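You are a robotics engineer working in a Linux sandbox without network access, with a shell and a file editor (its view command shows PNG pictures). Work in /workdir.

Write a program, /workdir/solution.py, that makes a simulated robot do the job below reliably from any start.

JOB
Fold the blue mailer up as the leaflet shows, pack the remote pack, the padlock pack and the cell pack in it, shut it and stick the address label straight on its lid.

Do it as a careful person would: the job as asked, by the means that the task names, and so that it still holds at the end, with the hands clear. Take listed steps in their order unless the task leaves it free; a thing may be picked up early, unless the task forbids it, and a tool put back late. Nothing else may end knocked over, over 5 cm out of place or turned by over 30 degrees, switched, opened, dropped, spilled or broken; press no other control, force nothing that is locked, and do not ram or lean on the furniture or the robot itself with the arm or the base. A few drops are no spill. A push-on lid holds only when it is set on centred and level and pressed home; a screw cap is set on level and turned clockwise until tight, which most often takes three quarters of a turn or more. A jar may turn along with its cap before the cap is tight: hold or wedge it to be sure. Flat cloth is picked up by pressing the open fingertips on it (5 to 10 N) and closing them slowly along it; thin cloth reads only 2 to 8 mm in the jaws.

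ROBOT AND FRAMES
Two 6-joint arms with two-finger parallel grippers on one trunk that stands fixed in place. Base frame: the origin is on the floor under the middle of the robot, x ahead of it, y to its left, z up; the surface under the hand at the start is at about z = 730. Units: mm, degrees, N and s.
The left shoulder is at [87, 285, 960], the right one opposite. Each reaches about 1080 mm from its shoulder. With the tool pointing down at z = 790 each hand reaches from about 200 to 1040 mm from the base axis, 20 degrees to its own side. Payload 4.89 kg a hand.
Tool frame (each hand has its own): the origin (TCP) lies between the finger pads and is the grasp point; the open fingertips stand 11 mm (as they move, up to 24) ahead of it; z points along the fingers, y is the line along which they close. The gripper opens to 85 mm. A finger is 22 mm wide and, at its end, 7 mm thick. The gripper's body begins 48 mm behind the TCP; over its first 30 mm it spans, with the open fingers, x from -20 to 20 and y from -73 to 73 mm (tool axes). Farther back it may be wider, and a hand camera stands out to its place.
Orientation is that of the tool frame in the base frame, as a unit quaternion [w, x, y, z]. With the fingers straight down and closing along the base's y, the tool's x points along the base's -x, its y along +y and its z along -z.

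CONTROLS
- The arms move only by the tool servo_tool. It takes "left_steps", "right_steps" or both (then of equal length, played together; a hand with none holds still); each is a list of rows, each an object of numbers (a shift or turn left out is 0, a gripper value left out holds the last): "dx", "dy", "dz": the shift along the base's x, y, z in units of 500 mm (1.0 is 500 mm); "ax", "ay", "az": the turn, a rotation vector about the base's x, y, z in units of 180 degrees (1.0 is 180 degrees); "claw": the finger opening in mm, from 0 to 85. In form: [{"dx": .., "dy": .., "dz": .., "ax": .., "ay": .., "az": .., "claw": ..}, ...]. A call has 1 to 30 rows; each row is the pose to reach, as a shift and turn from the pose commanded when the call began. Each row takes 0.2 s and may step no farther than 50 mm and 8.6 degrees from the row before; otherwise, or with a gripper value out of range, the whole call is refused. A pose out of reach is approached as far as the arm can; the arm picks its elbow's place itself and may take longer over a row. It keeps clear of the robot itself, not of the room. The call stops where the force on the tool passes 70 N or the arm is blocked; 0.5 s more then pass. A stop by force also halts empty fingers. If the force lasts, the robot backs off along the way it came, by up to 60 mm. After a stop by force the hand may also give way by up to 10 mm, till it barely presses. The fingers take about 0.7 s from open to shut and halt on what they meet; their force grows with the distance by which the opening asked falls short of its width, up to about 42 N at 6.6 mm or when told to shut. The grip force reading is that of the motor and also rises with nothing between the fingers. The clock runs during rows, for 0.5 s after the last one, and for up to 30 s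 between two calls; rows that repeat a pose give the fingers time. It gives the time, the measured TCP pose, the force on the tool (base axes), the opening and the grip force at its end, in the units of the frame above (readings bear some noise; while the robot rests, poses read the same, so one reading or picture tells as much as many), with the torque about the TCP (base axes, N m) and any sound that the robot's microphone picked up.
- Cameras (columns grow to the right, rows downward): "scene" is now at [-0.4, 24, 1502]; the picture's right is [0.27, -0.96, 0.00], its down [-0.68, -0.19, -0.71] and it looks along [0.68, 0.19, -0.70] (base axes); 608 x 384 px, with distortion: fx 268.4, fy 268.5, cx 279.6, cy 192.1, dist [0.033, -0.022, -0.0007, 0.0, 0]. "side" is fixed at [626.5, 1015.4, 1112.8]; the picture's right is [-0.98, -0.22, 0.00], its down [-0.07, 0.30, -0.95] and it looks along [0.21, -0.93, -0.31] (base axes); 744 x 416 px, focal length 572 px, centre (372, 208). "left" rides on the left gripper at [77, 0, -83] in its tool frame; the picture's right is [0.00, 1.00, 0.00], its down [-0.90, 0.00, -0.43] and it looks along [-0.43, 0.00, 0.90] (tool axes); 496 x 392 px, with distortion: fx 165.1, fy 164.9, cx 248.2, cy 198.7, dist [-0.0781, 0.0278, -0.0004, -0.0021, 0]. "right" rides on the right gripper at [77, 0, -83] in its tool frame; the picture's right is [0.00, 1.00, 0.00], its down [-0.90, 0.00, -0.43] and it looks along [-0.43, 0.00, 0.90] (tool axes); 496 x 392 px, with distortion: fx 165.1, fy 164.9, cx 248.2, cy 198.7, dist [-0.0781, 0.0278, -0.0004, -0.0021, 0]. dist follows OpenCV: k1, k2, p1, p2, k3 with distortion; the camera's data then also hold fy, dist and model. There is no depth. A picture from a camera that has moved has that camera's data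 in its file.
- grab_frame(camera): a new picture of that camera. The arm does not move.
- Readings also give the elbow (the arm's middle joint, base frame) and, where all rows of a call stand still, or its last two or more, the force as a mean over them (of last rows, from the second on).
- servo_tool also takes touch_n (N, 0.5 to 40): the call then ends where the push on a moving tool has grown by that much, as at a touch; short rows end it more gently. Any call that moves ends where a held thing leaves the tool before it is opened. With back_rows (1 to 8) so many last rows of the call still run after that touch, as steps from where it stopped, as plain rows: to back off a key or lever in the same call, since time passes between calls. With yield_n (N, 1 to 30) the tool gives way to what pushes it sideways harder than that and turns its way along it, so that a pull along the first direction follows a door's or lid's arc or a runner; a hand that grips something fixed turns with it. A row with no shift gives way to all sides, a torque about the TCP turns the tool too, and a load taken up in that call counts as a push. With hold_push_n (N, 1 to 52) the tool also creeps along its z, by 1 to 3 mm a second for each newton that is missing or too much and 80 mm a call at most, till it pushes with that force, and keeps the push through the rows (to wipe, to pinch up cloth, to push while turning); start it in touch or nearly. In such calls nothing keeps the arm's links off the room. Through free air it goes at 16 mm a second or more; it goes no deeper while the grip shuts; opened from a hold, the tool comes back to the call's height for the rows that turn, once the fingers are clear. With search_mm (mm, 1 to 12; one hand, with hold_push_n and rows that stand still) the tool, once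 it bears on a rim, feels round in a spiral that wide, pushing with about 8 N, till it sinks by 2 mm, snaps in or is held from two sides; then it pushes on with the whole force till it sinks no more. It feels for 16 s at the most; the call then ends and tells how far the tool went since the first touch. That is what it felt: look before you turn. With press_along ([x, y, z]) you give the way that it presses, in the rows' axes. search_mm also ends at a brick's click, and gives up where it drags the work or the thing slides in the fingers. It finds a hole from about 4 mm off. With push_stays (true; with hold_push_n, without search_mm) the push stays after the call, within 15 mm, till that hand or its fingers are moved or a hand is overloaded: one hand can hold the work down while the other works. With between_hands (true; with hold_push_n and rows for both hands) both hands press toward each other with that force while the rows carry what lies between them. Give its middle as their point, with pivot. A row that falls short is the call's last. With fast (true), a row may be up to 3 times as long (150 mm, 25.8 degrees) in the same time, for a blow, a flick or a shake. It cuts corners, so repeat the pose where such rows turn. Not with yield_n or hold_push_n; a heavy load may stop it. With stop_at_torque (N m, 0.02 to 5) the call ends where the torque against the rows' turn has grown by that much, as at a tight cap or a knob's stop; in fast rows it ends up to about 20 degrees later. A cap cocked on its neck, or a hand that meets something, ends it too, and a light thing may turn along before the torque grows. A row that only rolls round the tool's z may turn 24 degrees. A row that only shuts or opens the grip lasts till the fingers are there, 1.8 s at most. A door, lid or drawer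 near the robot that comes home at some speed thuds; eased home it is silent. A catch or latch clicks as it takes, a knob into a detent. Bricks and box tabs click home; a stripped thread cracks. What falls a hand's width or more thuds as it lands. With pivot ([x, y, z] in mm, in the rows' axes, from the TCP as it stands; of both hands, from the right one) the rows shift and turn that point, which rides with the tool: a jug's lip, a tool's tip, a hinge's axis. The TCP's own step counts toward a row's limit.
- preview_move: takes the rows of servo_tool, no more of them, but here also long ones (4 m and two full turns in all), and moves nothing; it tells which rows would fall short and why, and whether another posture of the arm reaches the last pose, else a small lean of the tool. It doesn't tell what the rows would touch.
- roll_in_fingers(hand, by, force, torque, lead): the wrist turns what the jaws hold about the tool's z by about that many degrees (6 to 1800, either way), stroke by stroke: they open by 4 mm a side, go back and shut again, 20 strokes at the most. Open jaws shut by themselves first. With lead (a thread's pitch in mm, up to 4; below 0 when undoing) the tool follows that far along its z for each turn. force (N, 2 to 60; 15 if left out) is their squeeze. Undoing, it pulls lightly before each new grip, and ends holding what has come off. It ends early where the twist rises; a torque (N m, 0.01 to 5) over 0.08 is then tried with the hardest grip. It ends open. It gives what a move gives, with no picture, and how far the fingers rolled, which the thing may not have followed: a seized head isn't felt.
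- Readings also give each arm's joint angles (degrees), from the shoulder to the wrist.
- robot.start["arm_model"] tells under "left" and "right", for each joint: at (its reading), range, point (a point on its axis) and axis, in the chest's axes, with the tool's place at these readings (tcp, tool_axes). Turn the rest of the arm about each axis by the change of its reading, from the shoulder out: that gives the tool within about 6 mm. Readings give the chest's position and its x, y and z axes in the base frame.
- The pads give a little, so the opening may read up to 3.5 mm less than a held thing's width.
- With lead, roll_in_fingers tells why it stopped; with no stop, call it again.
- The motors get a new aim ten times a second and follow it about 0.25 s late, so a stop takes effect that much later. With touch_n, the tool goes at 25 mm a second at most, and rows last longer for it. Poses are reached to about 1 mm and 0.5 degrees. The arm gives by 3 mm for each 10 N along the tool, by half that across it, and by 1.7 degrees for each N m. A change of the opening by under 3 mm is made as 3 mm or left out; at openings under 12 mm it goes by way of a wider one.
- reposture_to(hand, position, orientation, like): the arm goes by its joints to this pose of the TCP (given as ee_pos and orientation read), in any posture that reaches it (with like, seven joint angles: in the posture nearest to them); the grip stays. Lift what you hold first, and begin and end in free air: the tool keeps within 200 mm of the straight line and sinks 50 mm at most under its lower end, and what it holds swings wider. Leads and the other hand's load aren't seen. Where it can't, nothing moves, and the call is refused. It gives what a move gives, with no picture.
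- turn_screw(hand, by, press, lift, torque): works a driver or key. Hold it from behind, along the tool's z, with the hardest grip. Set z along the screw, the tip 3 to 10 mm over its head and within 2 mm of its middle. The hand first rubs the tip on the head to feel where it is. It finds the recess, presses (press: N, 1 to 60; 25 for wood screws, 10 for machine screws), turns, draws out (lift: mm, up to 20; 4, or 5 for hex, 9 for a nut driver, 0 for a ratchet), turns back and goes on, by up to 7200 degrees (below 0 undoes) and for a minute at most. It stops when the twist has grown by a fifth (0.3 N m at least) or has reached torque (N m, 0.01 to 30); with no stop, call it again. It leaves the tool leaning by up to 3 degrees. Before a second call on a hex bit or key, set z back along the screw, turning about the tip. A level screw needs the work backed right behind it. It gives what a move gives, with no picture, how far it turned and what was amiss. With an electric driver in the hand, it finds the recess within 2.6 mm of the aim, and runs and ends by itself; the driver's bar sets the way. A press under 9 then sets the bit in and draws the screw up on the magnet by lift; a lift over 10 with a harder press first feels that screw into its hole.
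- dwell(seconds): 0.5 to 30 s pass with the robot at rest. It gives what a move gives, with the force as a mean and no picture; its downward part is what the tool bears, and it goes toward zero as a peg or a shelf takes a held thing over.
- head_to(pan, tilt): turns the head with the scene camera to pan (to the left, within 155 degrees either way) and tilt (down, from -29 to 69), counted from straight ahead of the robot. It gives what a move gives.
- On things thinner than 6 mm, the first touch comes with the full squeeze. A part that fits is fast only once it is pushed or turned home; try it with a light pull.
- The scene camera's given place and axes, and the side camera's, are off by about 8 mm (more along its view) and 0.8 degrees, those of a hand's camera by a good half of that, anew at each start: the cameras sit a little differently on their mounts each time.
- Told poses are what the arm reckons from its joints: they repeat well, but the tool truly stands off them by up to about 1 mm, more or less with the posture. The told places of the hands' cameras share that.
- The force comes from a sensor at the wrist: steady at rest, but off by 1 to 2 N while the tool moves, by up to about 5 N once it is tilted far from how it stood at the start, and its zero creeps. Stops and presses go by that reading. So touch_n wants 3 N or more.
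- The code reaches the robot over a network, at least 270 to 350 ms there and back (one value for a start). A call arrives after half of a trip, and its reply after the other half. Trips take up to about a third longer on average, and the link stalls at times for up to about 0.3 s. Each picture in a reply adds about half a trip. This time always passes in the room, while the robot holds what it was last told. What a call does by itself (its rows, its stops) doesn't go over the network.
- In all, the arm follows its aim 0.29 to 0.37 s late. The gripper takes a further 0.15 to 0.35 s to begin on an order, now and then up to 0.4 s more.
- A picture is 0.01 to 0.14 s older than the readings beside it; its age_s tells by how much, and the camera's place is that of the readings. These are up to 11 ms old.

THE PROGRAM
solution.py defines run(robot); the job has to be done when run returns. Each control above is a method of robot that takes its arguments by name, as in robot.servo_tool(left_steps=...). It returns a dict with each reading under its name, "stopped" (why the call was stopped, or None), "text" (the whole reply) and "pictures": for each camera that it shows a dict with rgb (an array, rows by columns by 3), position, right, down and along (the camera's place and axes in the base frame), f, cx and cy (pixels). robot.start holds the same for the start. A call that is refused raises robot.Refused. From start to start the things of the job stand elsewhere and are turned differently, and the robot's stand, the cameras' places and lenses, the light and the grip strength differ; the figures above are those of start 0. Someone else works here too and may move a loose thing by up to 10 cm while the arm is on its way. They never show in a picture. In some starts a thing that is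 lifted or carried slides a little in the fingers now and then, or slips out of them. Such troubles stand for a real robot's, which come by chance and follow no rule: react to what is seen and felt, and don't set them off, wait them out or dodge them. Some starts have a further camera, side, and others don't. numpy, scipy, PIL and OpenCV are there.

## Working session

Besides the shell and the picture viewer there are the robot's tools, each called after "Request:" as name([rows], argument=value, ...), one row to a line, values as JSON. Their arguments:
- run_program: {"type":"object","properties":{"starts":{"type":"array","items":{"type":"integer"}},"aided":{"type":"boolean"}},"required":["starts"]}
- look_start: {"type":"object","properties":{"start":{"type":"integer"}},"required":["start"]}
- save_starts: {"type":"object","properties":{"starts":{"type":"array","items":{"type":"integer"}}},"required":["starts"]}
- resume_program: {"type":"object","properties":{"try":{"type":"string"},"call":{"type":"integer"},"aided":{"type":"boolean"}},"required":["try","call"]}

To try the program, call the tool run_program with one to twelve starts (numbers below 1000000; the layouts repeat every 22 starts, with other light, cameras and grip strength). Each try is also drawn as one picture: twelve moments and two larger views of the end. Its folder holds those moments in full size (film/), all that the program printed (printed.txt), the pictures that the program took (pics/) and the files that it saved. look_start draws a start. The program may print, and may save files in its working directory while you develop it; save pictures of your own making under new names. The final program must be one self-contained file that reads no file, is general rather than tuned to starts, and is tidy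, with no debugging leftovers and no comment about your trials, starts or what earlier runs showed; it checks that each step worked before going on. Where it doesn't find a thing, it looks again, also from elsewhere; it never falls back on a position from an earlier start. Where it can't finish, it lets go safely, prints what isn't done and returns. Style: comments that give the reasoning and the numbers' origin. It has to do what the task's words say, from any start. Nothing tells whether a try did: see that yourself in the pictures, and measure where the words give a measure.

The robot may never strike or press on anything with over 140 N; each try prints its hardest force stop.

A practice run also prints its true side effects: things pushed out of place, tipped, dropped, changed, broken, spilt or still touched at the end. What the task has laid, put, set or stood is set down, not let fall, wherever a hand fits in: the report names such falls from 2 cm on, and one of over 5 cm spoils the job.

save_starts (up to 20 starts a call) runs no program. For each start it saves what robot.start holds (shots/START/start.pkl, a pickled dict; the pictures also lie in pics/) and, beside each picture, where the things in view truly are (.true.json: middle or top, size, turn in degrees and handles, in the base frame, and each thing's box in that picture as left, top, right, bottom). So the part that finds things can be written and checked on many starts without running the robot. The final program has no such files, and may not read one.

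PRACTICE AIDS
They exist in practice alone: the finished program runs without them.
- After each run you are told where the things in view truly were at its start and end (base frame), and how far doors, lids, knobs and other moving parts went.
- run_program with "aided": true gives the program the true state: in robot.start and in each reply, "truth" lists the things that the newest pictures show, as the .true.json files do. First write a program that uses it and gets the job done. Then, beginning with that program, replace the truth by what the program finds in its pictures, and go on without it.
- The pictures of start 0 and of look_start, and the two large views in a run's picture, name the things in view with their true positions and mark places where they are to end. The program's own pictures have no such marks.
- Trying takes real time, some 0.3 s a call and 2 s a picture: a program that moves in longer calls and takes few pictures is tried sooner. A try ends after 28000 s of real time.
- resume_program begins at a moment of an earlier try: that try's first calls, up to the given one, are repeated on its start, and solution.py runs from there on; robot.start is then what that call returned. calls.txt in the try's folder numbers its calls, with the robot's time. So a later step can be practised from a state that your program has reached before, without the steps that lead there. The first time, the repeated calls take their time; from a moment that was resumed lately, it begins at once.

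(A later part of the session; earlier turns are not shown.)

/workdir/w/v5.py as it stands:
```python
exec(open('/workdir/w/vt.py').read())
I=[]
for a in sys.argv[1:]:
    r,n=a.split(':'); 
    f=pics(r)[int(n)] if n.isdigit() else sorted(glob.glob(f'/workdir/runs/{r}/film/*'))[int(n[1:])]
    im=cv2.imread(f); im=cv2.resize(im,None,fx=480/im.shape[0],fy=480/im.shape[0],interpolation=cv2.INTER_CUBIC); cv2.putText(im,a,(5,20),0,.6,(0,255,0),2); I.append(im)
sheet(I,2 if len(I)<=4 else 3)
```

```bash
cd /workdir && ls runs/054_start120/pics | grep png | tr '\n' ' '; cat w/vt.py; cat p/4_scene.py; cat p/3_motion.py
```

```text
000_left.png 000_right.png 000_scene.png 000_side.png 004_left.png 006_left.png 009_left.png 011_left.png 015_right.png 018_right.png 020_right.png 023_right.png 025_right.png 042_right.png 071_right.png 118_left.png 146_right.png 165_left.png 178_left.png 192_right.png 205_right.png 212_right.png 214_right.png 220_right.png 229_right.png 237_right.png 275_right.png 278_left.png 283_left.png 292_left.png 321_left.png 323_left.png 326_right.png 334_left.png 341_right.png 348_right.png 351_left.png 354_right.png 361_left.png 369_right.png 375_right.png 378_left.png 381_right.png 389_left.png 396_right.png 399_right.png 411_left.png 420_left.png 424_left.png 436_right.png 440_left.png 447_right.png 454_left.png 460_left.png 466_left.png 472_left.png 477_left.png 483_left.png 489_left.png 495_left.png 500_left.png 507_left.png 512_left.png 518_left.png 523_left.png 530_left.png 535_left.png import sys,json,glob,time; import numpy as np,cv2
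np.set_printoptions(precision=2,suppress=True,linewidth=200)
for f in sorted(glob.glob('/workdir/p/[0-9]*.py')): exec(open(f).read())
def pic(f):
    c=json.load(open(f.replace('.png','.json'))); c['rgb']=cv2.imread(f)[:,:,::-1].copy(); return c
def truth(n):
    T={}
    for f in glob.glob(f'/workdir/shots/{n%22}/pics/*.true.json'):
        d=json.load(open(f)); d=d if isinstance(d,list) else d['things']
        for t in d: T[t['name']]=t
    return T
def overlay(view,things,k=2):
    im=cv2.resize(np.uint8(view.rgb)[:,:,::-1],None,fx=k,fy=k,interpolation=cv2.INTER_CUBIC)
    for shape,state in things:
        i,xy,n=view.silhouette(shape.faces(state))
        for p in xy: cv2.circle(im,(int((p[0]+.5)*k),int((p[1]+.5)*k)),1,(0,0,255),-1)
    return im
def sheet(I,cols,f='/workdir/w/m.jpg'):
    h=max(i.shape[0] for i in I); w=max(i.shape[1] for i in I)
    I=[cv2.copyMakeBorder(i,0,h-i.shape[0],0,w-i.shape[1],0) for i in I]; I=I+[I[0]*0]*(-len(I)%cols)
    cv2.imwrite(f,np.vstack([np.hstack(I[i:i+cols]) for i in range(0,len(I),cols)]))
fs=lambda s:' '.join(f'{k if isinstance(k,str) else k[0]+"LR"[k[1]<0]}={v:.1f}' for k,v in s.items())
import pickle
def survey(n):
    V,T=pickle.load(open(f'/workdir/runs/030_start{n}/views.pk','rb')); M={'left':np.zeros(6),'right':np.zeros(6)}
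    return [(t,View(c,p,M[c])) for t,c,p in V],T,M
SV=(3,7,10,11,14,17,19,21)

def crop(v,shape,st,k=4,r=45):
    c=v.project(placed(st)[1]+(0,0,8)); im=overlay(v,[(shape,st)],k); return cv2.getRectSubPix(im,(2*r*k,int(1.5*r*k)),tuple(map(float,(c+.5)*k)))

def pics(run):
    calls=[int(l.split()[0]) for l in open(f'/workdir/runs/{run}/calls.txt') if 'grab_frame' in l]
    F=sorted((f for f in glob.glob(f'/workdir/runs/{run}/pics/*.png') if not f.split('/')[-1].startswith('000')),key=lambda f:int(f.split('/')[-1].split('_')[0]))
    return dict(zip(calls[::-1],F[::-1]))
def looks(run):
    P=pics(run); out={}
    for f in sorted(glob.glob(f'/workdir/runs/{run}/look*.pk')):
        n=int(re.findall(r'(\d+)\.pk',f)[0]); state,cam,mount,loose,tr=pickle.load(open(f,'rb')); out[n]=(View(cam,pic(P[n]),mount),state,loose,tr)
    return out
def boxcrop(v,st,k=3,w=210,h=170,things=None):
    xy=v.project(v.rim_points(MAILER.faces(st))); c=(xy.min(0)+xy.max(0))/2
    return cv2.getRectSubPix(overlay(v,things if things is not None else [(MAILER,st)],k),(w*k,h*k),tuple(map(float,(c+.5)*k)))
def table_of(run):
    D,n,T,A=pickle.load(open(f'/workdir/runs/{run}/state1.pk','rb')); t=D[0]['table']; tb=Table.__new__(Table); tb.__dict__.update(t); tb.frame=Frame(t['frame']); return tb
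def sees(run):
    P=pics(run); out={}
    for f in sorted(glob.glob(f'/workdir/runs/{run}/see*.pk')):
        n=int(re.findall(r'(\d+)\.pk',f)[0]); name,state,cam,mount,radius,tr=pickle.load(open(f,'rb')); out[n]=(name,View(cam,pic(P[n]),mount),state,radius,tr)
    return out


# ---------------------------------------------------------------- the scene

REST = {LEFT: ROOM.tip((620, 480, 260), DOWN, 85), RIGHT: ROOM.tip((580, -450, 260), DOWN, 85)}


def standby(frame, rise=0):
    """A hand's place beside and above the mailer, with all of it in view. It is well in front of the front wall:
    seen edge-on, that wall's brown cut edge would pass for the outline."""
    return frame.tip((-55 - rise / 3, 185 + rise / 2, 205 + rise), rx(-35) @ ry(-20) @ DOWN, 85)


def in_front(frame, rise=0):
    """A closer view of the shut mailer, square to its front and its lid."""
    return frame.tip((-10, 10, 145 + rise), ry(-12) @ DOWN, 85)


class Scene:
    """What is known of the table and the things on it, and the looks that keep it up to date."""

    def __init__(self, arms):
        self.arms = arms
        self.table = self.box = self.home = None    # home: where the mailer is worked on
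        self.packs = {}                             # the states of those that lie on the table

    def frame(self, side=LEFT):
        return Frame(self.box, side)

    def view_from(self, hand, pose):
        self.arms.move(hand, pose)
        return self.arms.view(hand)

    def survey(self):
        """Find the blank, the table's edge, the packs and all else that lies about."""
        arms = self.arms
        arms.move(RIGHT, REST[RIGHT])
        self.find_blank()
        # Seen with the hand turned three ways, the blank tells how each camera sits on its mount.
        blank = Frame({**self.box, 'yaw': 0})
        left = [self.view_from(LEFT, blank.tip((*(45 * heading(turn) + (30, 0)), height), rz(turn) @ DOWN, 85))
                for turn, height in ((-70, 230), (0, 160), (70, 230))]
        far_left = self.view_from(LEFT, ROOM.tip((780, 450, 260), ry(-15) @ DOWN, 85))
        arms.move(LEFT, REST[LEFT])
        right = [self.view_from(RIGHT, ROOM.tip(place, rx(12) @ rz(turn) @ DOWN, 85))
                 for place, turn in (((760, 40, 220), 70), ((780, 20, 200), 0), ((760, 40, 220), -70))]
        views, free = left + right, dict(x=20, y=20, yaw=10)
        shades = [blueness(view) for view in views]
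        self.box, _ = fit(MAILER, self.box, views, shades, free, reaches=(12, 8))
        self.box, share = fit(MAILER, self.box, views, shades, free, [arms.mounts['left'], arms.mounts['right']],
                              reaches=(8, 5, 4, 3, 2, 2))
        if share < .7:
            raise Trouble('the pictures of the blank disagree')
        views += [far_left] + self.views_of_packs()
        self.table = Table(views, self.box)
        for name in PACKS:
            self.find_pack(name, views)
        self.table.map(views, [(MAILER, self.box)] + [(PACKS[name][0], state) for name, state in self.packs.items()])

    def find_blank(self):
        arms = self.arms
        pictures = arms.robot.start['pictures']
        views = [View(camera, pictures[camera], arms.mounts[camera]) for camera in ('scene', 'left')]
        for x, y in ((760, 230), (760, 230), (760, 0), (760, 430)):      # what both hands reach, then beside it
            views = views or [self.view_from(LEFT, ROOM.tip((x - 60, y, 300), DOWN, 85))]
            state, contrast = search(MAILER, dict(x=x, y=y, yaw=0), views, [blueness(view) for view in views], 200,
                                     range(-48, 49, 6))
            if contrast > .45 and (self.box is None or len(views) == 1):
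                self.box = state
                return
            views = None
        raise Trouble('the blue mailer was not found')

    def views_of_packs(self, shift=0):
        """The right hand's views of the far and the near part of the table beside the mailer."""
        return [self.view_from(RIGHT, ROOM.tip((x, y + shift, 230), lean @ DOWN, 85))
                for x, y, lean in ((890, -40, ry(-15) @ rx(10)), (720, -220, np.eye(3)))]

    def find_pack(self, name, views=None):
        """Search the whole table for a pack, in these views or new ones, then from elsewhere."""
        for shift in (0, -80, 40):
            state, sure = self.table.find(*PACKS[name], views or self.views_of_packs(shift))
            if sure > .5:
                self.packs[name] = state
                return
            views = None
        raise Trouble(f'the {name} was not found')

    def let_go(self):
        """Open each hand a little, draw it back along its fingers and lead it out sideways to its rest."""
        arms = self.arms
        for hand in NAME:
            p, R = arms.measured(hand)
            opening = max(arms.aim[hand][2], min(arms.width(hand) + 20, 85))
            way = [(p - 70 * R[:, 2], R, opening)] if p[2] < TABLE + 200 else []
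            if self.box and way:
                frame = self.frame(hand)
                _, v, w = frame.local(way[0][0])
                way.append((way[0][0] + frame.R @ (0, hand * max(200 - v, 0), max(170 - w, 0)), R, opening))
            arms.resync([hand])
            for pose in [(p, R, opening)] + way + [REST[hand]]:
                with suppress(Trouble, arms.robot.Refused):     # each later leg is still worth trying
                    arms.move(hand, pose, step=25, wait=2)

    def look(self, hand, *loose, station=standby):
        """Measure the mailer's place and the angles of the creases named. Returns the view."""
        rise = 0
        for _ in range(5):
            view = self.view_from(hand, station(self.frame(hand), rise))
            shade = blueness(view)
            # Someone may have moved it, and a wrong place still fits in part: so always search as well.
            found, _ = search(MAILER, self.box, [view], [shade], 130 + rise, range(-36, 37, 6))
            guesses = [self.box] + ([found] if apart(found, self.box) > 6 else [])
            state, share = max((self.measure(guess, view, shade, loose) for guess in guesses), key=lambda t: t[1])
            if share < .4:
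                rise = min(rise + 40, 120)
                continue
            moved, self.box = apart(state, self.box), state
            if moved < 40:      # else the hand goes to its new station and looks again
                return view
        raise Trouble('the mailer does not look as it should')

    @staticmethod
    def measure(known, view, shade, loose):
        """The known state with the place and the loose creases as this view shows them, and how well that fits."""
        # The raised lid is a long lever: held rigid, two degrees in its creases would pull the place 5 mm off.
        spread = {**dict(x=10, y=10, yaw=5), **{k: 2 for k in ('back', 'lid') if k in known}, **dict.fromkeys(loose, 6)}
        state = known
        for reaches in ((8, 5, 3), (4, 3, 2, 2)):
            for crease in loose:
                angles = state[crease] + np.arange(-136, 137, 4)
                angles = angles[(angles > (-40 if crease == 'lid' else -5)) & (angles < 96)]
                state = gauge(state, view, shade, crease, angles)
            state, share = fit(MAILER, state, [view], [shade], spread, reaches=reaches)
        return {**known, **{k: state[k] for k in ('x', 'y', 'yaw', *loose)}}, share


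# ---------------------------------------------------------------- moving

def tip_ahead(opening):
    """How far the fingertips' ends stand ahead of the TCP: they swing on a 57.5 mm link, from 11 mm when
    open to 24 mm when shut."""
    return np.sqrt(57.5 ** 2 - (opening / 2 - 5.5) ** 2) - 33


class Frame:
    """A thing's frame. Moves are written for a left side; with side=RIGHT they come out mirrored."""

    def __init__(self, state, side=LEFT):
        self.R, self.p = placed(state)
        self.flip = np.eye(3) if side == LEFT else MIRROR

    def tip(self, place, R, opening, at=(0, 0, 0)):
        """The pose (TCP, orientation, opening) that puts the point `at` at this place; `at` counts in
        tool axes from the middle between the fingertips' ends."""
        R = self.R @ self.flip @ R @ self.flip
        at = self.flip @ vec(*at) + vec(0, 0, tip_ahead(opening))
        return self.p + self.R @ self.flip @ vec(*place) - R @ at, R, opening

    def local(self, points):
        return (points - self.p) @ self.R @ self.flip

    def state(self, u, v, yaw=0):
        """The state of a thing that lies at this place in the frame."""
        x, y, _ = self.p + self.R @ self.flip @ vec(u, v, 0)
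        return dict(x=x, y=y, yaw=bearing(self.R[:, 0]) + yaw)


ROOM = Frame(dict(x=0, y=0, yaw=0))     # base axes, with heights counted from the table


def apart(a, b):
    """How far two states differ, in mm at 100 mm from their middle."""
    return np.hypot(a['x'] - b['x'], a['y'] - b['y']) + 100 * abs(np.radians(wrap(a['yaw'] - b['yaw'])))


def sliding(a, b, n=6, share=1.0):
    """n states along a straight slide from a on, for this share of the way to b."""
    return [{**a, **{k: a[k] + (b[k] - a[k]) * f for k in ('x', 'y', 'yaw')}} for f in np.linspace(0, share, n)]


def span(first, last, pitch):
    """Even steps from first to last, both included, at most `pitch` apart."""
    return np.linspace(first, last, int(np.ceil(abs(last - first) / pitch)) + 1)


def hand_points(pose):
    """Points on the outside of a hand: fingers, their links, the body and the camera."""
    p, R, opening = pose
    half, ends = opening / 2, tip_ahead(opening)
    edge = ((11, half + 7, ends), (11, half + 7, ends - 18), (14, half + 31, ends - 37), (14, 63 + half / 4, -65),
            (30, 30, -80), (35, 35, -180))
    edge = np.vstack([np.linspace(a, b, 4) for a, b in zip(edge, edge[1:])])
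    camera = list(product((55, 80, 103), (-21, 0, 21), (-75, -100)))
    return np.vstack([edge * (k, j, 1) for k, j in product((1, -1), (1, 0, -1))] + [camera]) @ R.T + p


def lean_and_turn(R):
    """An orientation as a lean from straight down and a turn about the fingers. Going evenly in these
    keeps the hand from sagging between two poses and its last joint from winding up."""
    axis = np.cross((0, 0, -1), R[:, 2])
    lean = axis / max(np.linalg.norm(axis), 1e-9) * np.arctan2(np.linalg.norm(axis), -R[2, 2])
    rest = Rotation.from_rotvec(-lean).as_matrix() @ R @ DOWN
    return np.r_[lean[:2], np.arctan2(rest[1, 0], rest[0, 0])]


def orientation(e):
    return Rotation.from_rotvec((e[0], e[1], 0)).as_matrix() @ rz(np.degrees(e[2])) @ DOWN


def angle_between(Ra, Rb):
    return np.degrees(np.arccos(np.clip((np.trace(Ra @ Rb.T) - 1) / 2, -1, 1)))


def between(a, b, n):
    """n poses that lead from pose a to pose b."""
    ea, eb = lean_and_turn(a[1]), lean_and_turn(b[1])
    return [(a[0] + (b[0] - a[0]) * f, orientation(ea + (eb - ea) * f), b[2]) for f in np.arange(1, n + 1) / n]


def rows_needed(a, b, step, turn):
    way = [a] + between(a, b, 8)
    angle = 8 * max(angle_between(p[1], q[1]) for p, q in zip(way, way[1:]))
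    return int(max(1, np.ceil(np.linalg.norm(b[0] - a[0]) / step), np.ceil(angle / turn)))


def as_row(pose, origin):
    shift = (pose[0] - origin[0]) / 500
    turn = Rotation.from_matrix(pose[1] @ origin[1].T).as_rotvec() / np.pi
    return dict(zip(('dx', 'dy', 'dz', 'ax', 'ay', 'az', 'claw'), map(float, (*shift, *turn, pose[2]))))


class Arms:
    """The two hands, moved through absolute poses."""

    def __init__(self, robot):
        self.robot, self.reply, self.clicks = robot, robot.start, 0
        self.aim = {hand: (*self.measured(hand), float(np.clip(self.width(hand), 0, 85))) for hand in NAME}
        self.mounts = {'left': np.zeros(6), 'right': np.zeros(6), 'scene': np.zeros(6)}

    def measured(self, hand):
        w, x, y, z = self.reply[NAME[hand] + '_orientation']
        return vec(*self.reply[NAME[hand] + '_ee_pos']), Rotation.from_quat([x, y, z, w]).as_matrix()

    def width(self, hand):
        return self.reply[NAME[hand] + '_grip_width']

    def force(self, hand):
        return vec(*self.reply[NAME[hand] + '_contact_force'])

    def tip(self, hand):
        p, R = self.measured(hand)
        return p + R[:, 2] * tip_ahead(np.clip(self.width(hand), 0, 85))

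    def note(self, reply):
        self.reply = reply
        self.clicks += 'click' in reply['text']

    def resync(self, hands):
        for hand in hands:
            self.aim[hand] = (*self.measured(hand), self.aim[hand][2])

    def move(self, hand, way, other=None, step=45, turn=8, wait=0, loaded=False, **options):
        """Lead a hand through a pose or a list of poses, and the other hand with it if given. A row lasts
        0.2 s and goes at most `step` mm and `turn` degrees; the last pose is held for `wait` more rows.
        Returns whether an asked-for touch ended the move."""
        ways = {h: [w] if isinstance(w, tuple) else list(w) for h, w in ((hand, way), (-hand, other)) if w}
        rows = {h: [self.aim[h]] for h in ways}
        for k in range(max(map(len, ways.values()))):
            goal = {h: w[min(k, len(w) - 1)] for h, w in ways.items()}
            n = max(rows_needed(rows[h][-1], goal[h], step, turn) for h in ways)
            for h in ways:
                rows[h] += between(rows[h][-1], goal[h], n)
        rows = {h: r[1:] + r[-1:] * wait for h, r in rows.items()}
        while rows[hand]:
            steps = {NAME[h] + '_steps': [as_row(pose, self.aim[h]) for pose in r[:30]] for h, r in rows.items()}
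            self.note(self.robot.servo_tool(**steps, **options))
            done, stopped = len(rows[hand][:30]), self.reply['stopped']
            if stopped:
                done = min(done, int((re.findall(r'row (\d+)', stopped) or [done])[0]))
            for h in rows:
                self.aim[h] = rows[h][done - 1]
            if 'out of reach' in self.reply['text']:
                self.resync(NAME if stopped else rows)
                raise Trouble('a pose was out of reach')
            if 'hold_push_n' in options:
                self.resync(rows)
            if not stopped:
                rows = {h: r[done:] for h, r in rows.items()}
                continue
            self.resync(NAME)       # a stop puts both hands' aims where they stand
            if 'left the tool' not in stopped:
                if 'touch_n' in options:
                    return True
                raise Trouble(stopped)
            if loaded:
                raise Trouble(f'something slipped out of the {NAME[hand]} hand')
            # Board that bends away between the jaws also counts as having left them; the steps judge that
            # by the opening and by eye. So go on, from where the hands are.
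            rows = {h: between(self.aim[h], r[done - 1], 2) + r[done:] for h, r in rows.items()}
        return False

    def reaches(self, hand, poses):
        """Whether the hand could go through these poses, turning to the first the way that `move` would."""
        rows = [as_row(pose, self.aim[hand]) for pose in between(self.aim[hand], poses[0], 3) + poses[1:]]
        return 'fall short' not in self.robot.preview_move(**{NAME[hand] + '_steps': rows})['text']

    def lift_off(self, hand, pose):
        """End a press. The arm gave under it, so only in free air does it show where the robot aims the hand."""
        self.move(hand, pose, wait=2)
        self.resync([hand])

    def grip(self, hand, opening, wait=2):
        """Change only the opening."""
        self.move(hand, (*self.aim[hand][:2], opening), wait=wait)

    def dwell(self, seconds):
        self.note(self.robot.dwell(seconds=seconds))

    def view(self, hand):
        camera = NAME.get(hand, 'scene')
        return View(camera, self.robot.grab_frame(camera=camera)['pictures'][camera], self.mounts[camera])
```

```bash
cd /workdir && python w/v5.py 054_start120:372 054_start120:387 054_start120:391 054_start120:397 054_start120:404 054_start120:410
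```

```text
(no output)
```

View /workdir/w/m.jpg

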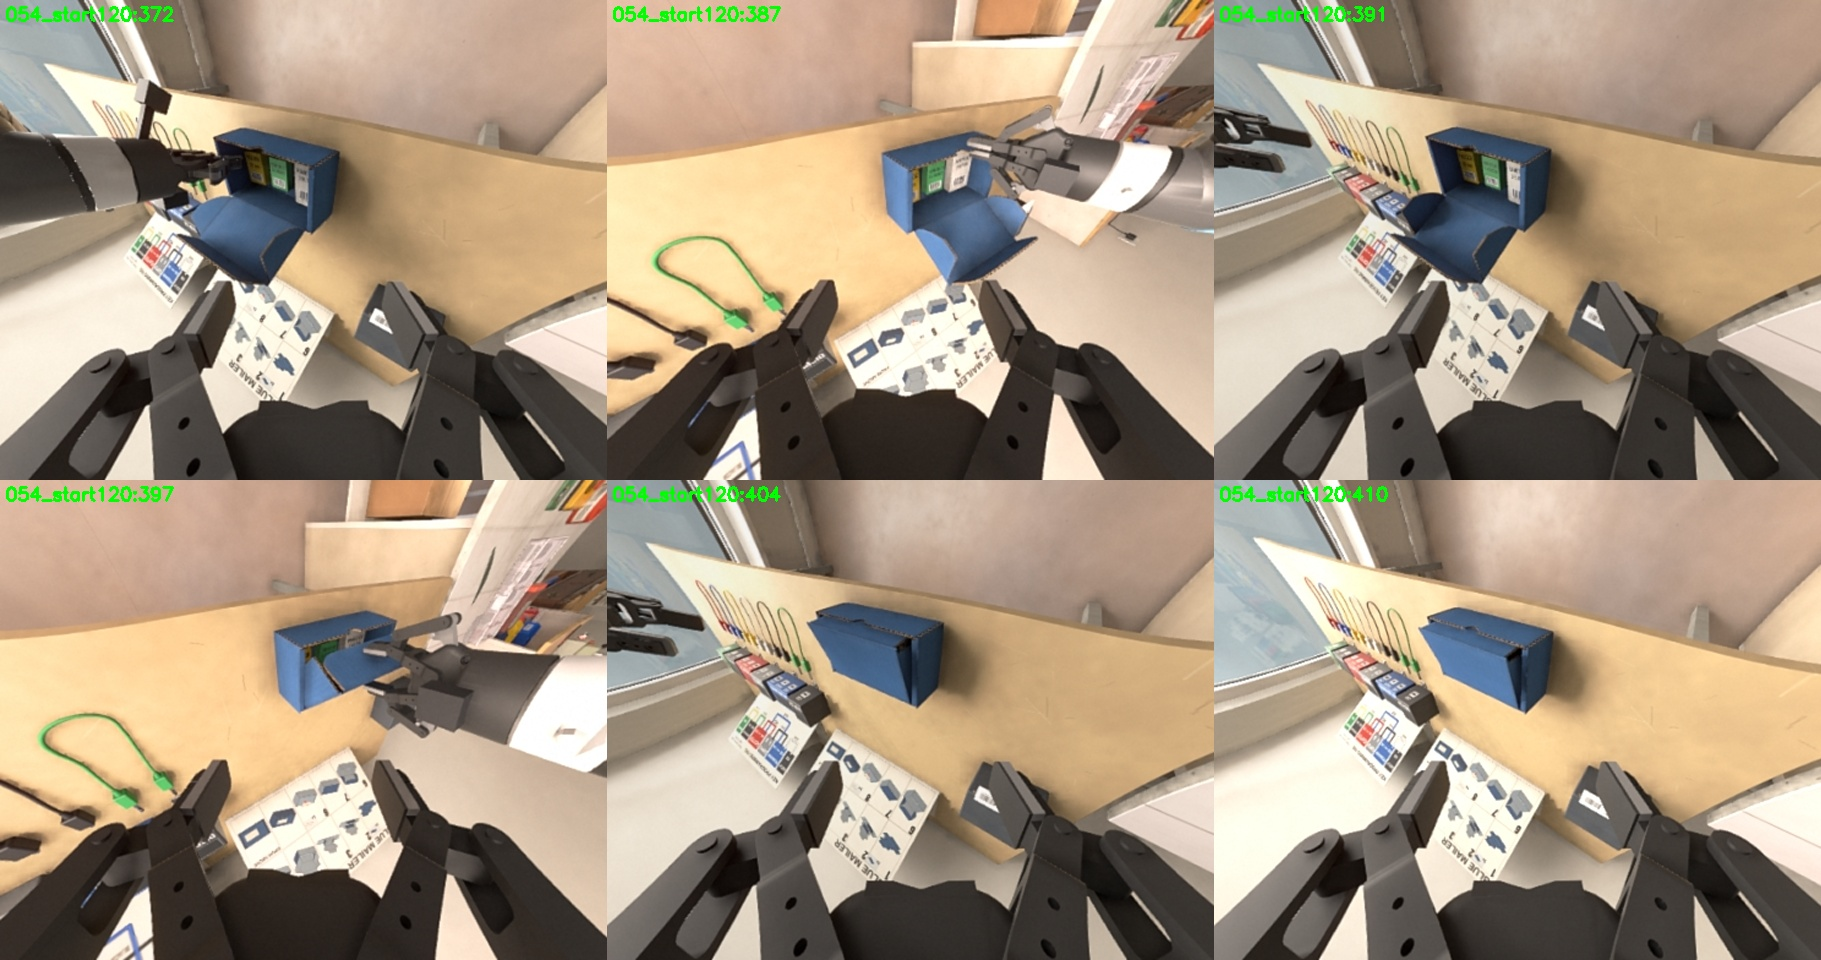

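```bash
cd /workdir && cat w/rp.py; echo ------; cat w/x.py; echo ------; cat w/dev.py; echo -----; cat p/6_pack.py
```

```text
exec(open('/workdir/w/vt.py').read())
class StubRobot:
    def __init__(s,run): s.start={'pictures':{c:pic(f'/workdir/runs/{run}/pics/000_{c}.png') for c in('scene','left','right')}}
class StubArms:
    def __init__(s,run):
        s.robot=StubRobot(run); s.P=sorted(pics(run).items()); s.mounts={k:np.zeros(6) for k in('left','right','scene')}; s.views=[]
    def move(s,*a,**k): pass
    def view(s,hand):
        n,f=s.P.pop(0); assert NAME[hand] in f,(n,f); s.views.append(View(NAME[hand],pic(f),s.mounts[NAME[hand]])); return s.views[-1]
def replay(run):
    sc=Scene(StubArms(run)); sc.survey(); return sc
def mapim(sc,k=2):
    tb=sc.table; im=np.zeros(tb.low.shape+(3,),np.uint8); im[tb.low]=(90,90,90); im[tb.tall]=(200,200,200); im[tb.under(MAILER,sc.box)]=(255,100,0)
    for n,s in sc.packs.items(): im[tb.under(PACKS[n][0],s)]=(0,200,255)
    return cv2.resize(im,None,fx=k,fy=k,interpolation=cv2.INTER_NEAREST)[::-1,::-1].copy()
def save_state(sc,f,extra=({}, {}, {})):
    d={a:b for a,b in sc.__dict__.items() if a!='arms'}; t=sc.table; d['table']={**t.__dict__,'frame':dict(x=t.frame.p[0],y=t.frame.p[1],yaw=t.yaw)}
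    pickle.dump(([d,*extra,{LEFT:REST[LEFT],RIGHT:REST[RIGHT]},sc.arms.mounts],0,{}, {}),open(f,'wb'))
------

def CUSTOM(scene,folding,packing,labelling):
    scene.arms.aim={h:(*scene.arms.measured(h),float(np.clip(scene.arms.width(h),0,85))) for h in NAME}
    tr=labelling.transfer; n=[0]
    def transfer(push):
        n[0]+=1; tr(2 if n[0]==1 else push)
    labelling.transfer=transfer
    labelling.lay(); labelling.press()
CALL=403
FINE=()
------


# ======== DEV ONLY
import sys as _sys, os as _os, pickle as _pk, traceback as _tb
FINE=()
_SH={'left':'L','right':'R','front':'f','back':'b','ear':'E','wall':'','outer':'O','inner':'I','top':'T','lid':'lid','wing':'W','flap':''}
def _log(s): open('log.txt','a').write(s.replace('-0,','0,').replace('-0)','0)')+'\n')
def _V(v): return '('+','.join(f'{x:.0f}' for x in v)+')'
def _key(n):
    w=n.split()[2:]; s={'left':LEFT,'right':RIGHT}.get(w[0])
    if s is None: return w[0]
    w=' '.join(w[1:]); return ({'outer wall':'outer','inner wall':'inner','wall top':'strip','lid wing':'wing'}.get(w,w),s)
def _ks(k): return k if isinstance(k,str) else 'LR'[k[1]<0]+''.join(x[0] for x in k[0].split())
class _Spy:
    def __init__(s,robot):
        s.r=robot; s.start=robot.start; s.Refused=robot.Refused; s.n=0; s.T={}; s.A={}; s.upd(robot.start); s.old={}; s.job=None; s.last=robot.start
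    def upd(s,r):
        if 'truth' in r: s.fresh={_key(t['name']) for t in r['truth'] if 'now' in t and t['name'].startswith('blue')}
        for t in r.get('truth',[]):
            if 'now' in t:
                if t['name'].startswith('blue'): s.A[_key(t['name'])]=t['now']
            else: s.T[t['name']]=t
    def box(s):
        m=s.T.get('blue mailer')
        return m and dict(x=m['centre'][0],y=m['centre'][1],yaw=wrap(m['yaw']+90))
    def where(s):
        f=_sys._getframe(2); out=[]
        while f:
            if type(f.f_locals.get('self')).__name__ in('Scene','Folding','Packing','Labelling'): out.append(f'{f.f_code.co_name}{f.f_lineno-f.f_code.co_firstlineno}')
            f=f.f_back
        return out[0] if out else ''
    def __getattr__(s,name):
        def call(**kw):
            r=getattr(s.r,name)(**kw); s.n+=1; s.upd(r)
            if name=='grab_frame': s.pic=s.n
            if name in('grab_frame','preview_move'): return r
            s.last=r; b=s.job and (s.job[0].box); F=Frame(dict(x=b['x'],y=b['y'],yaw=b['yaw'])) if b else ROOM; o=f'#{s.n} {s.where()}'
            for h in NAME:
                w,x,y,z=r[NAME[h]+'_orientation']; W=r[NAME[h]+'_grip_width']; f=vec(*r[NAME[h]+'_contact_force'])
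                tip=vec(*r[NAME[h]+'_ee_pos'])+Rotation.from_quat([x,y,z,w]).as_matrix()[:,2]*tip_ahead(np.clip(W,0,85))
                if NAME[h]+'_steps' in kw: o+=f" {'LR'[h<0]}{_V(F.local(tip))}w{W:.0f}"
                if np.linalg.norm(f)>4.5: o+=f" F{'LR'[h<0]}{_V(f@F.R)}"
            if r.get('stopped'): o+=' STOP:'+re.sub(r'stopped |; the commanded.*|\(\w+ hand\)','',r['stopped'])[:70]
            for l in r['text'].split('\n'):
                if any(k in l for k in('sound','heard','short','click','reach')): o+=' |'+l[:150]
            now={_ks(k):v for k,v in s.A.items()}; m=s.T.get('blue mailer')
            if m:
                now['M']=np.r_[F.local(vec(*m['centre'])),wrap(m['yaw']+90-bearing(F.R[:,0])),m['tilt']]
                for n,k in(('remote pack','rem'),('padlock pack','pad'),('cell pack','cell'),('address label','lab')):
                    t=s.T.get(n)
                    if t: now[k]=np.r_[t['centre'],t['yaw'],t['tilt']]
                if np.max(np.abs(v-s.old.get(k,0*v)))>=(.3 if k in FINE else 2):
                    s.old[k]=v
                    if k in('rem','pad','cell','lab'): v=np.r_[F.local(v[:3]),wrap(v[3]+90-bearing(F.R[:,0]),180),v[4]]
                    o+=f' {k}={v:.{int(k in FINE)}f}' if np.isscalar(v) else f' {k}{_V(v)}'
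            if hasattr(type(s.r),'report'): o+=s.r.report()
            _log(o); return r
        return call
_measure=Scene.measure
def _spy_measure(state,view,shade,loose):
    got,share=_measure(state,view,shade,loose); b=SPY.box()
    if getattr(SPY,'seen',0)!=SPY.pic: _pk.dump((state,view.camera,view.mount.copy(),loose,b and {**b,**SPY.A}),open(f'look{SPY.pic:03d}.pk','wb'))
    o=f'  look#{SPY.pic}{"b"*(getattr(SPY,"seen",0)==SPY.pic)} {share:.2f}'; SPY.seen=SPY.pic
    if b:
        o+=f" err({got['x']-b['x']:.1f},{got['y']-b['y']:.1f},{got['yaw']-b['yaw']:.1f})"+''.join(f' {_ks(k)}={got[k]:.0f}/{SPY.A.get(k,-999):.0f}'+'?'*(k not in SPY.fresh) for k in loose)
        if CHEAT and (share<.4 or apart(got,b)>6): got={**got,**b}; share=.9; o+=' CHEAT'
    else: o+=f" ({got['x']:.1f},{got['y']:.1f},{got['yaw']:.1f})"+''.join(f' {_ks(k)}={got[k]:.0f}' for k in loose)
    _log(o); return got,share
Scene.measure=staticmethod(_spy_measure)
_locate=Table.locate
def _spy_locate(self,block,colour,views,state,radius):
    got,sure=_locate(self,block,colour,views,state,radius)
    if _sys._getframe(1).f_code.co_name!='find' or type(_sys._getframe(1).f_locals['self']).__name__!='Table':
        n='address label' if block is LABEL else next(k for k,v in PACKS.items() if v[0] is block); t=SPY.T.get(n); o=f'  see#{SPY.pic} {n[:3]} {sure:.2f}'
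        if t:
            b=dict(x=t['centre'][0],y=t['centre'][1],yaw=wrap(t['yaw']+90,180)); e=(got['x']-b['x'],got['y']-b['y'],wrap(got['yaw']-b['yaw'],180)); o+=' err(%.1f,%.1f,%.1f)'%e
            _pk.dump((n,state,views[0].camera,views[0].mount.copy(),radius,b),open(f'see{SPY.pic:03d}.pk','wb'))
            if CHEAT and (sure<.5 or np.abs(e).max()>5): got={**got,**b}; sure=1; o+=' CHEAT'
        _log(o)
    return got,sure
Table.locate=_spy_locate
_plan=plan
def plan(*job):
    if RESUME:
        D,SPY.n,SPY.T,SPY.A=_pk.load(open(RESUME[0],'rb'))
        job[0].arms.mounts.update(D.pop()); aim=D.pop(); job[0].arms.aim=aim
        for o,d in zip(job,D):
            if 'table' in d and d['table']: t=Table.__new__(Table); t.__dict__.update(d['table']); t.frame=Frame(t.frame); d['table']=t
            o.__dict__.update(d)
    SPY.job=job; out=[]
    if globals().get('CUSTOM'):
        SPY.n=globals().get('CALL',SPY.n); SPY.upd(SPY.start); job[0].arms.resync(NAME)
        def custom():
            try: CUSTOM(*job)
            except Exception as e: _log('EXC '+repr(e)+' @ '+' < '.join(f'{f.name}:{f.lineno}' for f in _tb.extract_tb(e.__traceback__)[:0:-1][:4]))
            job[0].let_go=lambda:None
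        return [('custom',custom)]
    for k,(what,step) in enumerate(_plan(*job)):
        def logged(k=k,what=what,step=step):
            D=[{a:b for a,b in o.__dict__.items() if a not in('scene','arms','folding')} for o in job]
            if D[0]['table']: t=D[0]['table']; D[0]['table']={**t.__dict__,'frame':dict(x=t.frame.p[0],y=t.frame.p[1],yaw=t.yaw)}
            try: _os.path.exists(f'state{k}.pk') or _pk.dump((D+[job[0].arms.aim,job[0].arms.mounts],SPY.n,SPY.T,SPY.A),open(f'state{k}.pk','wb'))
            except Exception as e: _log(f'no state: {e}')
            _log(f"== {k} {what} after call {SPY.n} t={SPY.last['time_s']:.0f}")
            try: step()
            except Exception as e: _log('EXC '+repr(e)+' @ '+' < '.join(f'{f.name}:{f.lineno}' for f in _tb.extract_tb(e.__traceback__)[:0:-1][:4])); raise
        if (not RESUME or k>=RESUME[1]) and k<=UPTO: out.append((what,logged))
    return out
_run=run
def run(robot):
    global SPY
    SPY=_Spy(robot); _run(SPY); _log(f"== end call {SPY.n} t={SPY.last['time_s']:.0f}")
-----


# ---------------------------------------------------------------- packing

# Across the mailer, where each pack is set down and where it is then pushed to. The fingers' links keep the
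# hand from the side walls; the outer packs end within 76 mm of the middle, which leaves room for the wings.
BERTHS = {'remote pack': (28, 50), 'padlock pack': (-28, -52), 'cell pack': (-3, -3)}
LOW, HIGH = 26, 78      # a carried pack's foot: over the other packs, over the mailer's rim
TILT = 12               # the hand leans this far toward the robot, to clear the raised lid

# Where the right hand passes lower than a pack's top while it folds (u0, u1, v0, v1)
LANES = ((-42, 20, -320, -220), (-30, 100, -258, -100), (100, 195, -275, -100))


def overhead(pose):
    """The pose raised over the tall things, and drawn in, as a stretched arm has no height to spare."""
    p, R, opening = pose
    rise = max(0, TABLE + 150 - p[2])
    return p + rise * np.r_[-R[:2, 2], 1], R, opening


class Grasp:
    """A way to hold a pack: the hand is turned against its length by a multiple of 90 degrees and tilted
    about the closing line, which keeps the pads flat on its sides. With a skew, the hand comes down turned
    by that much more, and the shutting fingers turn the light pack square to them."""

    def __init__(self, name, hand, turn, tilt, skew=0):
        self.name, self.hand, self.turn, self.tilt, self.skew = name, hand, turn, tilt, skew
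        self.width = PACKS[name][0].size[turn % 180 == 0]
        self.span = (self.width + 22 * sind(abs(skew))) / cosd(skew)    # what the 22 mm wide fingers have to pass
        self.open, self.shut = min(self.span + 14, 85), self.width - 2.5    # the lightest grip that the jaws have

    def pose(self, state, opening, lift=0, back=0):
        """With the fingers' lowest corner 4 mm over the pack's foot; `back` withdraws along the fingers."""
        return Frame(state).tip((0, 0, 4 + 11 * sind(self.tilt) + lift), rz(self.turn) @ ry(-self.tilt) @ DOWN, opening,
                                (0, 0, back))

    def squared(self, state):
        return {**state, 'yaw': state['yaw'] + self.skew}

    def suits(self, state):
        """Whether the jaws open wide enough, and the camera stays more or less on the robot's side."""
        return self.span < 78 and abs(wrap(state['yaw'] + self.turn + self.skew)) <= 110

    def facing(self, state):
        """A pack lies the same when turned half round: the one of the two states that turns the hand less."""
        return {**state, 'yaw': wrap(state['yaw'] + self.turn, 180) - self.turn}

    def approach(self, state):
        return [self.pose(state, self.open, 25, 45), self.pose(state, self.open, 25), self.pose(state, self.open)]


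class Packing:
    """Moving the packs out of the blank's way, and later into the mailer."""

    def __init__(self, scene, folding):
        self.scene, self.arms, self.folding = scene, scene.arms, folding
        self.taken = None       # the cells that the folding will need
        self.folded = False
        self.bumped = set()     # (pack, turn of the hand) for the grasps that met something
        self.begun = set()      # the packs that have been over the mailer

    # ---- planning

    def choose_home(self):
        """Pick the work place: the front wall over the table's edge, the middle far enough out for the left elbow,
        and, of the places that both hands reach, the one where the blank meets the least."""
        scene, table = self.scene, self.scene.table
        options = []
        for y in (215, 200, 230, 185, 245):
            home = table.frame.state(max(75, 690 - table.edge), y - table.frame.p[1])
            swept = np.any([table.under(MAILER, state, 8) for state in sliding(scene.box, home, 8)], axis=0)
            options.append((np.sum(swept & table.tall) // 30, len(options), home, swept))
        for _, _, scene.home, swept in sorted(options, key=lambda option: option[:2]):
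            frame, name = Frame(scene.home), next(iter(PACKS))
            grasp = Grasp(name, RIGHT, 0, TILT)
            if (self.arms.reaches(RIGHT, [grasp.pose(frame.state(5, BERTHS[name][0]), grasp.shut, HIGH)])
                    and self.arms.reaches(LEFT, [fork(frame, -134, z, 50) for z in (90, 20)])):
                break
        u, v, _ = np.moveaxis(frame.local(table.cells), -1, 0)
        self.taken = np.any([swept] + [(u0 < u) & (u < u1) & (v0 < v) & (v < v1) for u0, u1, v0, v1 in LANES], axis=0)

    def others(self, name, margin=0):
        table = self.scene.table
        return np.any([table.under(PACKS[other][0], state, margin) for other, state in self.scene.packs.items()
                       if other != name] + [np.zeros_like(table.tall)], axis=0)

    def gaps(self, name, poses, box):
        """How near each point of a hand that goes through these poses comes to the tall things (80 mm at most),
        the other packs and, if its state is given, the folded mailer with its raised lid. The packs' places are
        known three times as well as the rest, so a millimetre from them counts as three."""
        table = self.scene.table
        poses = poses[:1] + [pose for a, b in zip(poses, poses[1:]) for pose in between(a, b, rows_needed(a, b, 15, 8))]
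        points = np.vstack([hand_points(pose) for pose in poses])
        height = points[:, 2] - TABLE
        gaps = [np.maximum(table.distance(table.tall, points), height - 80),
                3 * np.maximum(table.distance(self.others(name), points), height - 18)]
        if box:
            u, v, w = Frame(box).local(points).T
            gaps += [np.max([abs(u) - 55, abs(v) - 97, w - 67], axis=0),
                     np.max([abs(u - 56) - 12, abs(v) - 140, w - 225], axis=0)]
        return np.min(gaps, axis=0)

    def route(self, grasp, state, box):
        """The poses that carry a pack low from where it lies to the mailer's right side, round the lid."""
        frame = Frame(box)
        u, v, _ = frame.local(placed(state)[1])
        stops = [frame.state(min(u, 190), -235), frame.state(20, -225)] if u > 60 else []
        stops = [grasp.facing(stop) for stop in stops + [frame.state(5, -165)]]
        return [grasp.pose(stop, grasp.shut, LOW) for stop in [state] + stops]

    def packing_grasp(self, name, state, box, margin):
        """The grasp that takes a pack from here straight into the mailer, if there is one."""
        for turn in sorted((0, 180), key=lambda turn: abs(wrap(state['yaw'] + turn))):
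            grasp = Grasp(name, RIGHT, turn, TILT)
            if (grasp.suits(state) and (name, turn) not in self.bumped
                    and self.gaps(name, grasp.approach(state) + self.route(grasp, state, box), box).min() > margin
                    and self.arms.reaches(RIGHT, grasp.approach(state))):
                return grasp
        return None

    def any_grasps(self, name, state):
        """The grasps that can be made here, the roomiest and plainest first. A steeper tilt reaches farther.
        Once the lid is up, it is in the way of the left forearm."""
        options = []
        for tilt, turn, skew, hand in product((TILT, 25, 35, 44), (0, 180, 90, -90), (0, -20, 20),
                                              (RIGHT,) if self.folded else (RIGHT, LEFT)):
            grasp = Grasp(name, hand, turn, tilt, skew)
            if grasp.suits(state) and (name, turn) not in self.bumped:
                way = grasp.approach(grasp.squared(state))
                want = np.maximum(18 - self.gaps(name, way, self.folded and self.scene.box), 0)
                cost = want.max() + 5 * want.mean() + tilt / 8 + abs(skew) / 8 + 4 * (hand == LEFT) + (turn % 180 > 0)
                options.append((cost, grasp, way))
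        for _, grasp, way in sorted(options, key=lambda option: option[0]):
            if self.arms.reaches(grasp.hand, [overhead(way[0])] + way):
                yield grasp

    def free_places(self, name, blocked, cost):
        """Up to eight states, the cheapest first, in which the pack would lie off the blocked cells with room for
        the fingers. It may overhang the table's edge by 10 mm; to lie on a lead costs dearly."""
        table, (length, width, _) = self.scene.table, PACKS[name][0].size
        blocked = blocked | table.tall | self.others(name, 8)
        leads = cv2.morphologyEx(np.uint8(table.low), cv2.MORPH_CLOSE, disc(30 / table.CELL))
        leads[:4] = 0       # that is the edge itself

        def costs(along_u, along_v):
            kernel = int(along_v / table.CELL) | 1, int(along_u / table.CELL) | 1
            on_blocked, on_leads = (cv2.boxFilter(np.float32(m), -1, kernel, normalize=False) for m in (blocked, leads))
            return np.where((on_blocked > .5) | (table.u[:, None] < along_u / 2 - 10), np.inf, cost + 15 * on_leads)
        field, places = np.array([costs(length, width + 28), costs(width + 28, length) + 20]), []
        while len(places) < 8 and np.isfinite(field.min()):
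            k, i, j = np.unravel_index(np.argmin(field), field.shape)
            places.append((field[k, i, j], table.frame.state(table.u[i], table.v[j], 90 * k)))
            field[k, max(i - 15, 0):i + 16, max(j - 15, 0):j + 16] = np.inf
        return places

    def plan_parking(self, name):
        """A grasp, a carrying height and a place from which the pack can go straight into the mailer: mostly at
        the table's edge, which is bare. The left hand doesn't reach that far, and only brings the pack nearer."""
        scene, table, state = self.scene, self.scene.table, self.scene.packs[name]
        box = self.folded and scene.box

        def from_place(x, y):
            return np.linalg.norm(table.cells[..., :2] - (x, y), axis=2)
        places = self.free_places(name, self.taken, table.u[:, None] + .3 * from_place(state['x'], state['y']))
        places = {RIGHT: [(cost, place) for cost, place in places
                          if self.packing_grasp(name, place, box or scene.home, 8)],
                  LEFT: self.free_places(name, table.under(MAILER, scene.box, 4), from_place(table.edge + 150, 0))}
        for grasp in self.any_grasps(name, state):
            for _, place in places[grasp.hand]:
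                place = grasp.facing(place)
                for lift in (LOW, HIGH + 10):
                    way = [grasp.pose(s, grasp.shut, lift) for s in (grasp.squared(state), place)]
                    # Where the pack lies now, the grasp is as roomy as can be had; so only the rest is judged.
                    onward = between(*way, 6) + grasp.approach(place)[::-1]
                    if self.gaps(name, onward, box).min() > 3:
                        if self.arms.reaches(grasp.hand, way + grasp.approach(place)):
                            return grasp, lift, place
                        break
        raise Trouble(f'there is no way to move the {name} aside')

    # ---- handling

    def seen_from_above(self, grasp):
        """Hover over a pack and measure it again. Returns whether it lay where it was thought to."""
        scene, name, hand = self.scene, grasp.name, grasp.hand
        before = scene.packs[name]
        hover = grasp.approach(grasp.squared(before))[0]
        # Glare may hide a pack from one side, so there are other sides to look from.
        others = [ROOM.tip((before['x'] - 30, before['y'], 130), ry(-20) @ rz(turn) @ DOWN, 85)
                  for turn in (0, 70, -70)]
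        for pose in [hover] + others:
            if pose is hover or self.arms.reaches(hand, [pose]):
                self.travel(hand, pose)
                view = self.arms.view(hand)
                state, sure = max((scene.table.locate(*PACKS[name], [view], before, radius) for radius in (24, 120)),
                                  key=lambda t: t[1])
                if sure > .55:
                    scene.packs[name] = {**state, 'yaw': before['yaw'] + wrap(state['yaw'] - before['yaw'], 180)}
                    if pose is not hover:
                        self.travel(hand, hover)
                    return apart(scene.packs[name], before) < 12
        self.travel(hand, REST[hand])
        scene.find_pack(name)
        return False

    def travel(self, hand, pose):
        """Go over everything on the table, and round the raised lid, to a pose."""
        here = self.arms.aim[hand]
        way = [overhead(here), overhead(pose), pose]
        if self.folded and hand == RIGHT and max(self.scene.frame().local(p[0])[0] for p in (here, pose)) > 40:
            way.insert(1, self.scene.frame().tip((40, -260, 150), ry(-TILT) @ DOWN, pose[2]))
        self.arms.move(hand, way)

    @contextmanager
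    def picked(self, grasp, lift, refuge):
        """Take a pack up. If the work with it goes wrong, it is set down at the refuge and not let fall."""
        arms, name, state = self.arms, grasp.name, grasp.squared(self.scene.packs[grasp.name])
        first, *way = grasp.approach(state)
        arms.move(grasp.hand, first, wait=1)
        if arms.move(grasp.hand, way, step=5, touch_n=6):
            self.bumped.add((name, grasp.turn))
            raise Trouble(f'the fingers came down on something beside the {name}')
        self.bumped.clear()
        arms.move(grasp.hand, grasp.pose(state, grasp.shut), wait=3)
        try:
            self.carry(grasp, [grasp.pose(state, grasp.shut, lift)])
            yield
        except Trouble:
            if self.holds(grasp):
                (x, y, _), R = arms.measured(grasp.hand)
                above = grasp.pose(refuge, grasp.shut, HIGH)
                self.carry(grasp, [(vec(x, y, above[0][2]), R, grasp.shut), above, grasp.pose(refuge, grasp.shut, 12)])
                self.set_down(grasp, refuge)
                self.scene.packs[name] = refuge
            raise

    def holds(self, grasp):
        """Empty jaws reach the opening asked; a pack stops them about 2 mm short of it."""
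        return self.arms.width(grasp.hand) > grasp.shut + .8

    def carry(self, grasp, way):
        self.arms.move(grasp.hand, way, step=25, loaded=True)
        if not self.holds(grasp):
            raise Trouble(f'the {grasp.name} is not in the {NAME[grasp.hand]} hand')

    def set_down(self, grasp, state):
        """Lower till the pack stands, and let go. Returns whether it got all the way down."""
        arms = self.arms
        arms.move(grasp.hand, grasp.pose(state, grasp.shut, -2), step=4, touch_n=4, loaded=True)
        if arms.tip(grasp.hand)[2] > Frame(state).p[2] + 4 + 11 * sind(grasp.tilt) + 10:
            return False
        arms.grip(grasp.hand, grasp.width + 7, wait=3)
        arms.move(grasp.hand, grasp.pose(state, grasp.width + 7, 30), step=12)
        return True

    def park(self, name):
        scene = self.scene
        grasp, lift, place = self.plan_parking(name)
        self.travel(-grasp.hand, REST[-grasp.hand])
        if not self.seen_from_above(grasp):
            return
        with self.picked(grasp, lift, grasp.squared(scene.packs[name])):
            self.carry(grasp, [grasp.pose(place, grasp.shut, z) for z in (lift, 12)])
            if not self.set_down(grasp, place):
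                raise Trouble(f'the {name} came down on something')
        scene.packs[name] = place
        self.travel(grasp.hand, REST[grasp.hand])

    def make_room(self):
        """Park each pack that lies in the blank's way, or that could not be fetched once the lid is up."""
        scene = self.scene
        if not scene.home:
            self.choose_home()
        for _ in range(10):
            awkward = [name for name, state in scene.packs.items()
                       if (scene.table.under(PACKS[name][0], state) & self.taken).sum() > 12
                       or not self.packing_grasp(name, state, scene.home, 6)]
            if not awkward:
                break
            self.park(min(awkward, key=lambda name: scene.packs[name]['x']))
        else:
            raise Trouble('the packs could not be cleared out of the way')
        for hand in NAME:
            self.travel(hand, REST[hand])

    def seen_inside(self, name, v, radius=24):
        """Where across the mailer a pack lies in it, looked for near v; None if it doesn't show there."""
        frame = self.scene.frame()
        view = self.scene.view_from(RIGHT, frame.tip((5, v / 2 - 15, 110), rx(8) @ ry(-TILT) @ DOWN, 85))
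        state, sure = self.scene.table.locate(*PACKS[name], [view], {**frame.state(5, v), 'z': BOARD}, radius)
        u, v, _ = frame.local(placed(state)[1])
        return (u, v) if sure > .3 and abs(u) < 35 and abs(v) < 72 else None

    def put_in(self, name):
        arms, scene = self.arms, self.scene
        for _ in range(5):
            grasp = self.packing_grasp(name, scene.packs[name], scene.box, 2)
            if not grasp:
                self.park(name)
            elif self.seen_from_above(grasp):
                break
        else:
            raise Trouble(f'the {name} could not be taken')
        with self.picked(grasp, LOW, grasp.facing(scene.frame().state(5, -185))):
            self.carry(grasp, self.route(grasp, scene.packs[name], scene.box)[1:])
            scene.look(LEFT)
            gate, berth = ({**grasp.facing(scene.frame().state(5, v)), 'z': BOARD} for v in (-165, BERTHS[name][0]))
            self.begun.add(name)
            self.carry(grasp, [grasp.pose(s, grasp.shut, HIGH - BOARD) for s in (gate, berth)])
            if not self.set_down(grasp, berth):
                raise Trouble(f'the {name} caught on the way into the mailer')
        arms.move(RIGHT, grasp.pose(berth, grasp.width + 7, 80))

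    def push_across(self, name, u, v):
        """Push a pack on to its berth with the shut fingers."""
        arms, frame, goal = self.arms, self.scene.frame(), BERTHS[name][1]
        way = np.sign(goal - v)
        reach = way * (PACKS[name][0].size[1] / 2 + 11)     # a finger is 11 mm thick at the height of a pack's top

        def finger(v, z):
            return frame.tip((np.clip(u, -5, 8), v, z), ry(-TILT) @ DOWN, 0)
        start = v - reach - 4 * way
        if abs(start) > 45:     # the fingers' links would meet the wall
            return
        arms.move(RIGHT, [finger(start, 90), finger(start, 40)], wait=3)
        arms.move(RIGHT, finger(start, 10), step=10)
        arms.move(RIGHT, finger(goal - reach, 10), step=5, wait=1)
        arms.move(RIGHT, [finger(goal - 1.3 * reach, 10), finger(goal - 1.3 * reach, 90)])

    def stow(self, name):
        scene, (first, last) = self.scene, BERTHS[name]
        self.folded = True
        self.folding.bring_home()
        outside = scene.frame().tip((5, -170, 130), ry(-TILT) @ DOWN, 85)
        place = None
        if name in self.begun:      # it may have slipped out over the mailer
            self.arms.move(RIGHT, outside)
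            place = self.seen_inside(name, 0, 75)
            self.arms.move(RIGHT, outside)
        if not place:
            self.put_in(name)
            place = self.seen_inside(name, first)
        if place and last != first and abs(place[1] - last) > 4:
            self.push_across(name, *place)
            place = self.seen_inside(name, last, 50)
        if not place:
            raise Trouble(f'the {name} does not show in the mailer')
        self.arms.move(RIGHT, outside)
        del scene.packs[name]
```

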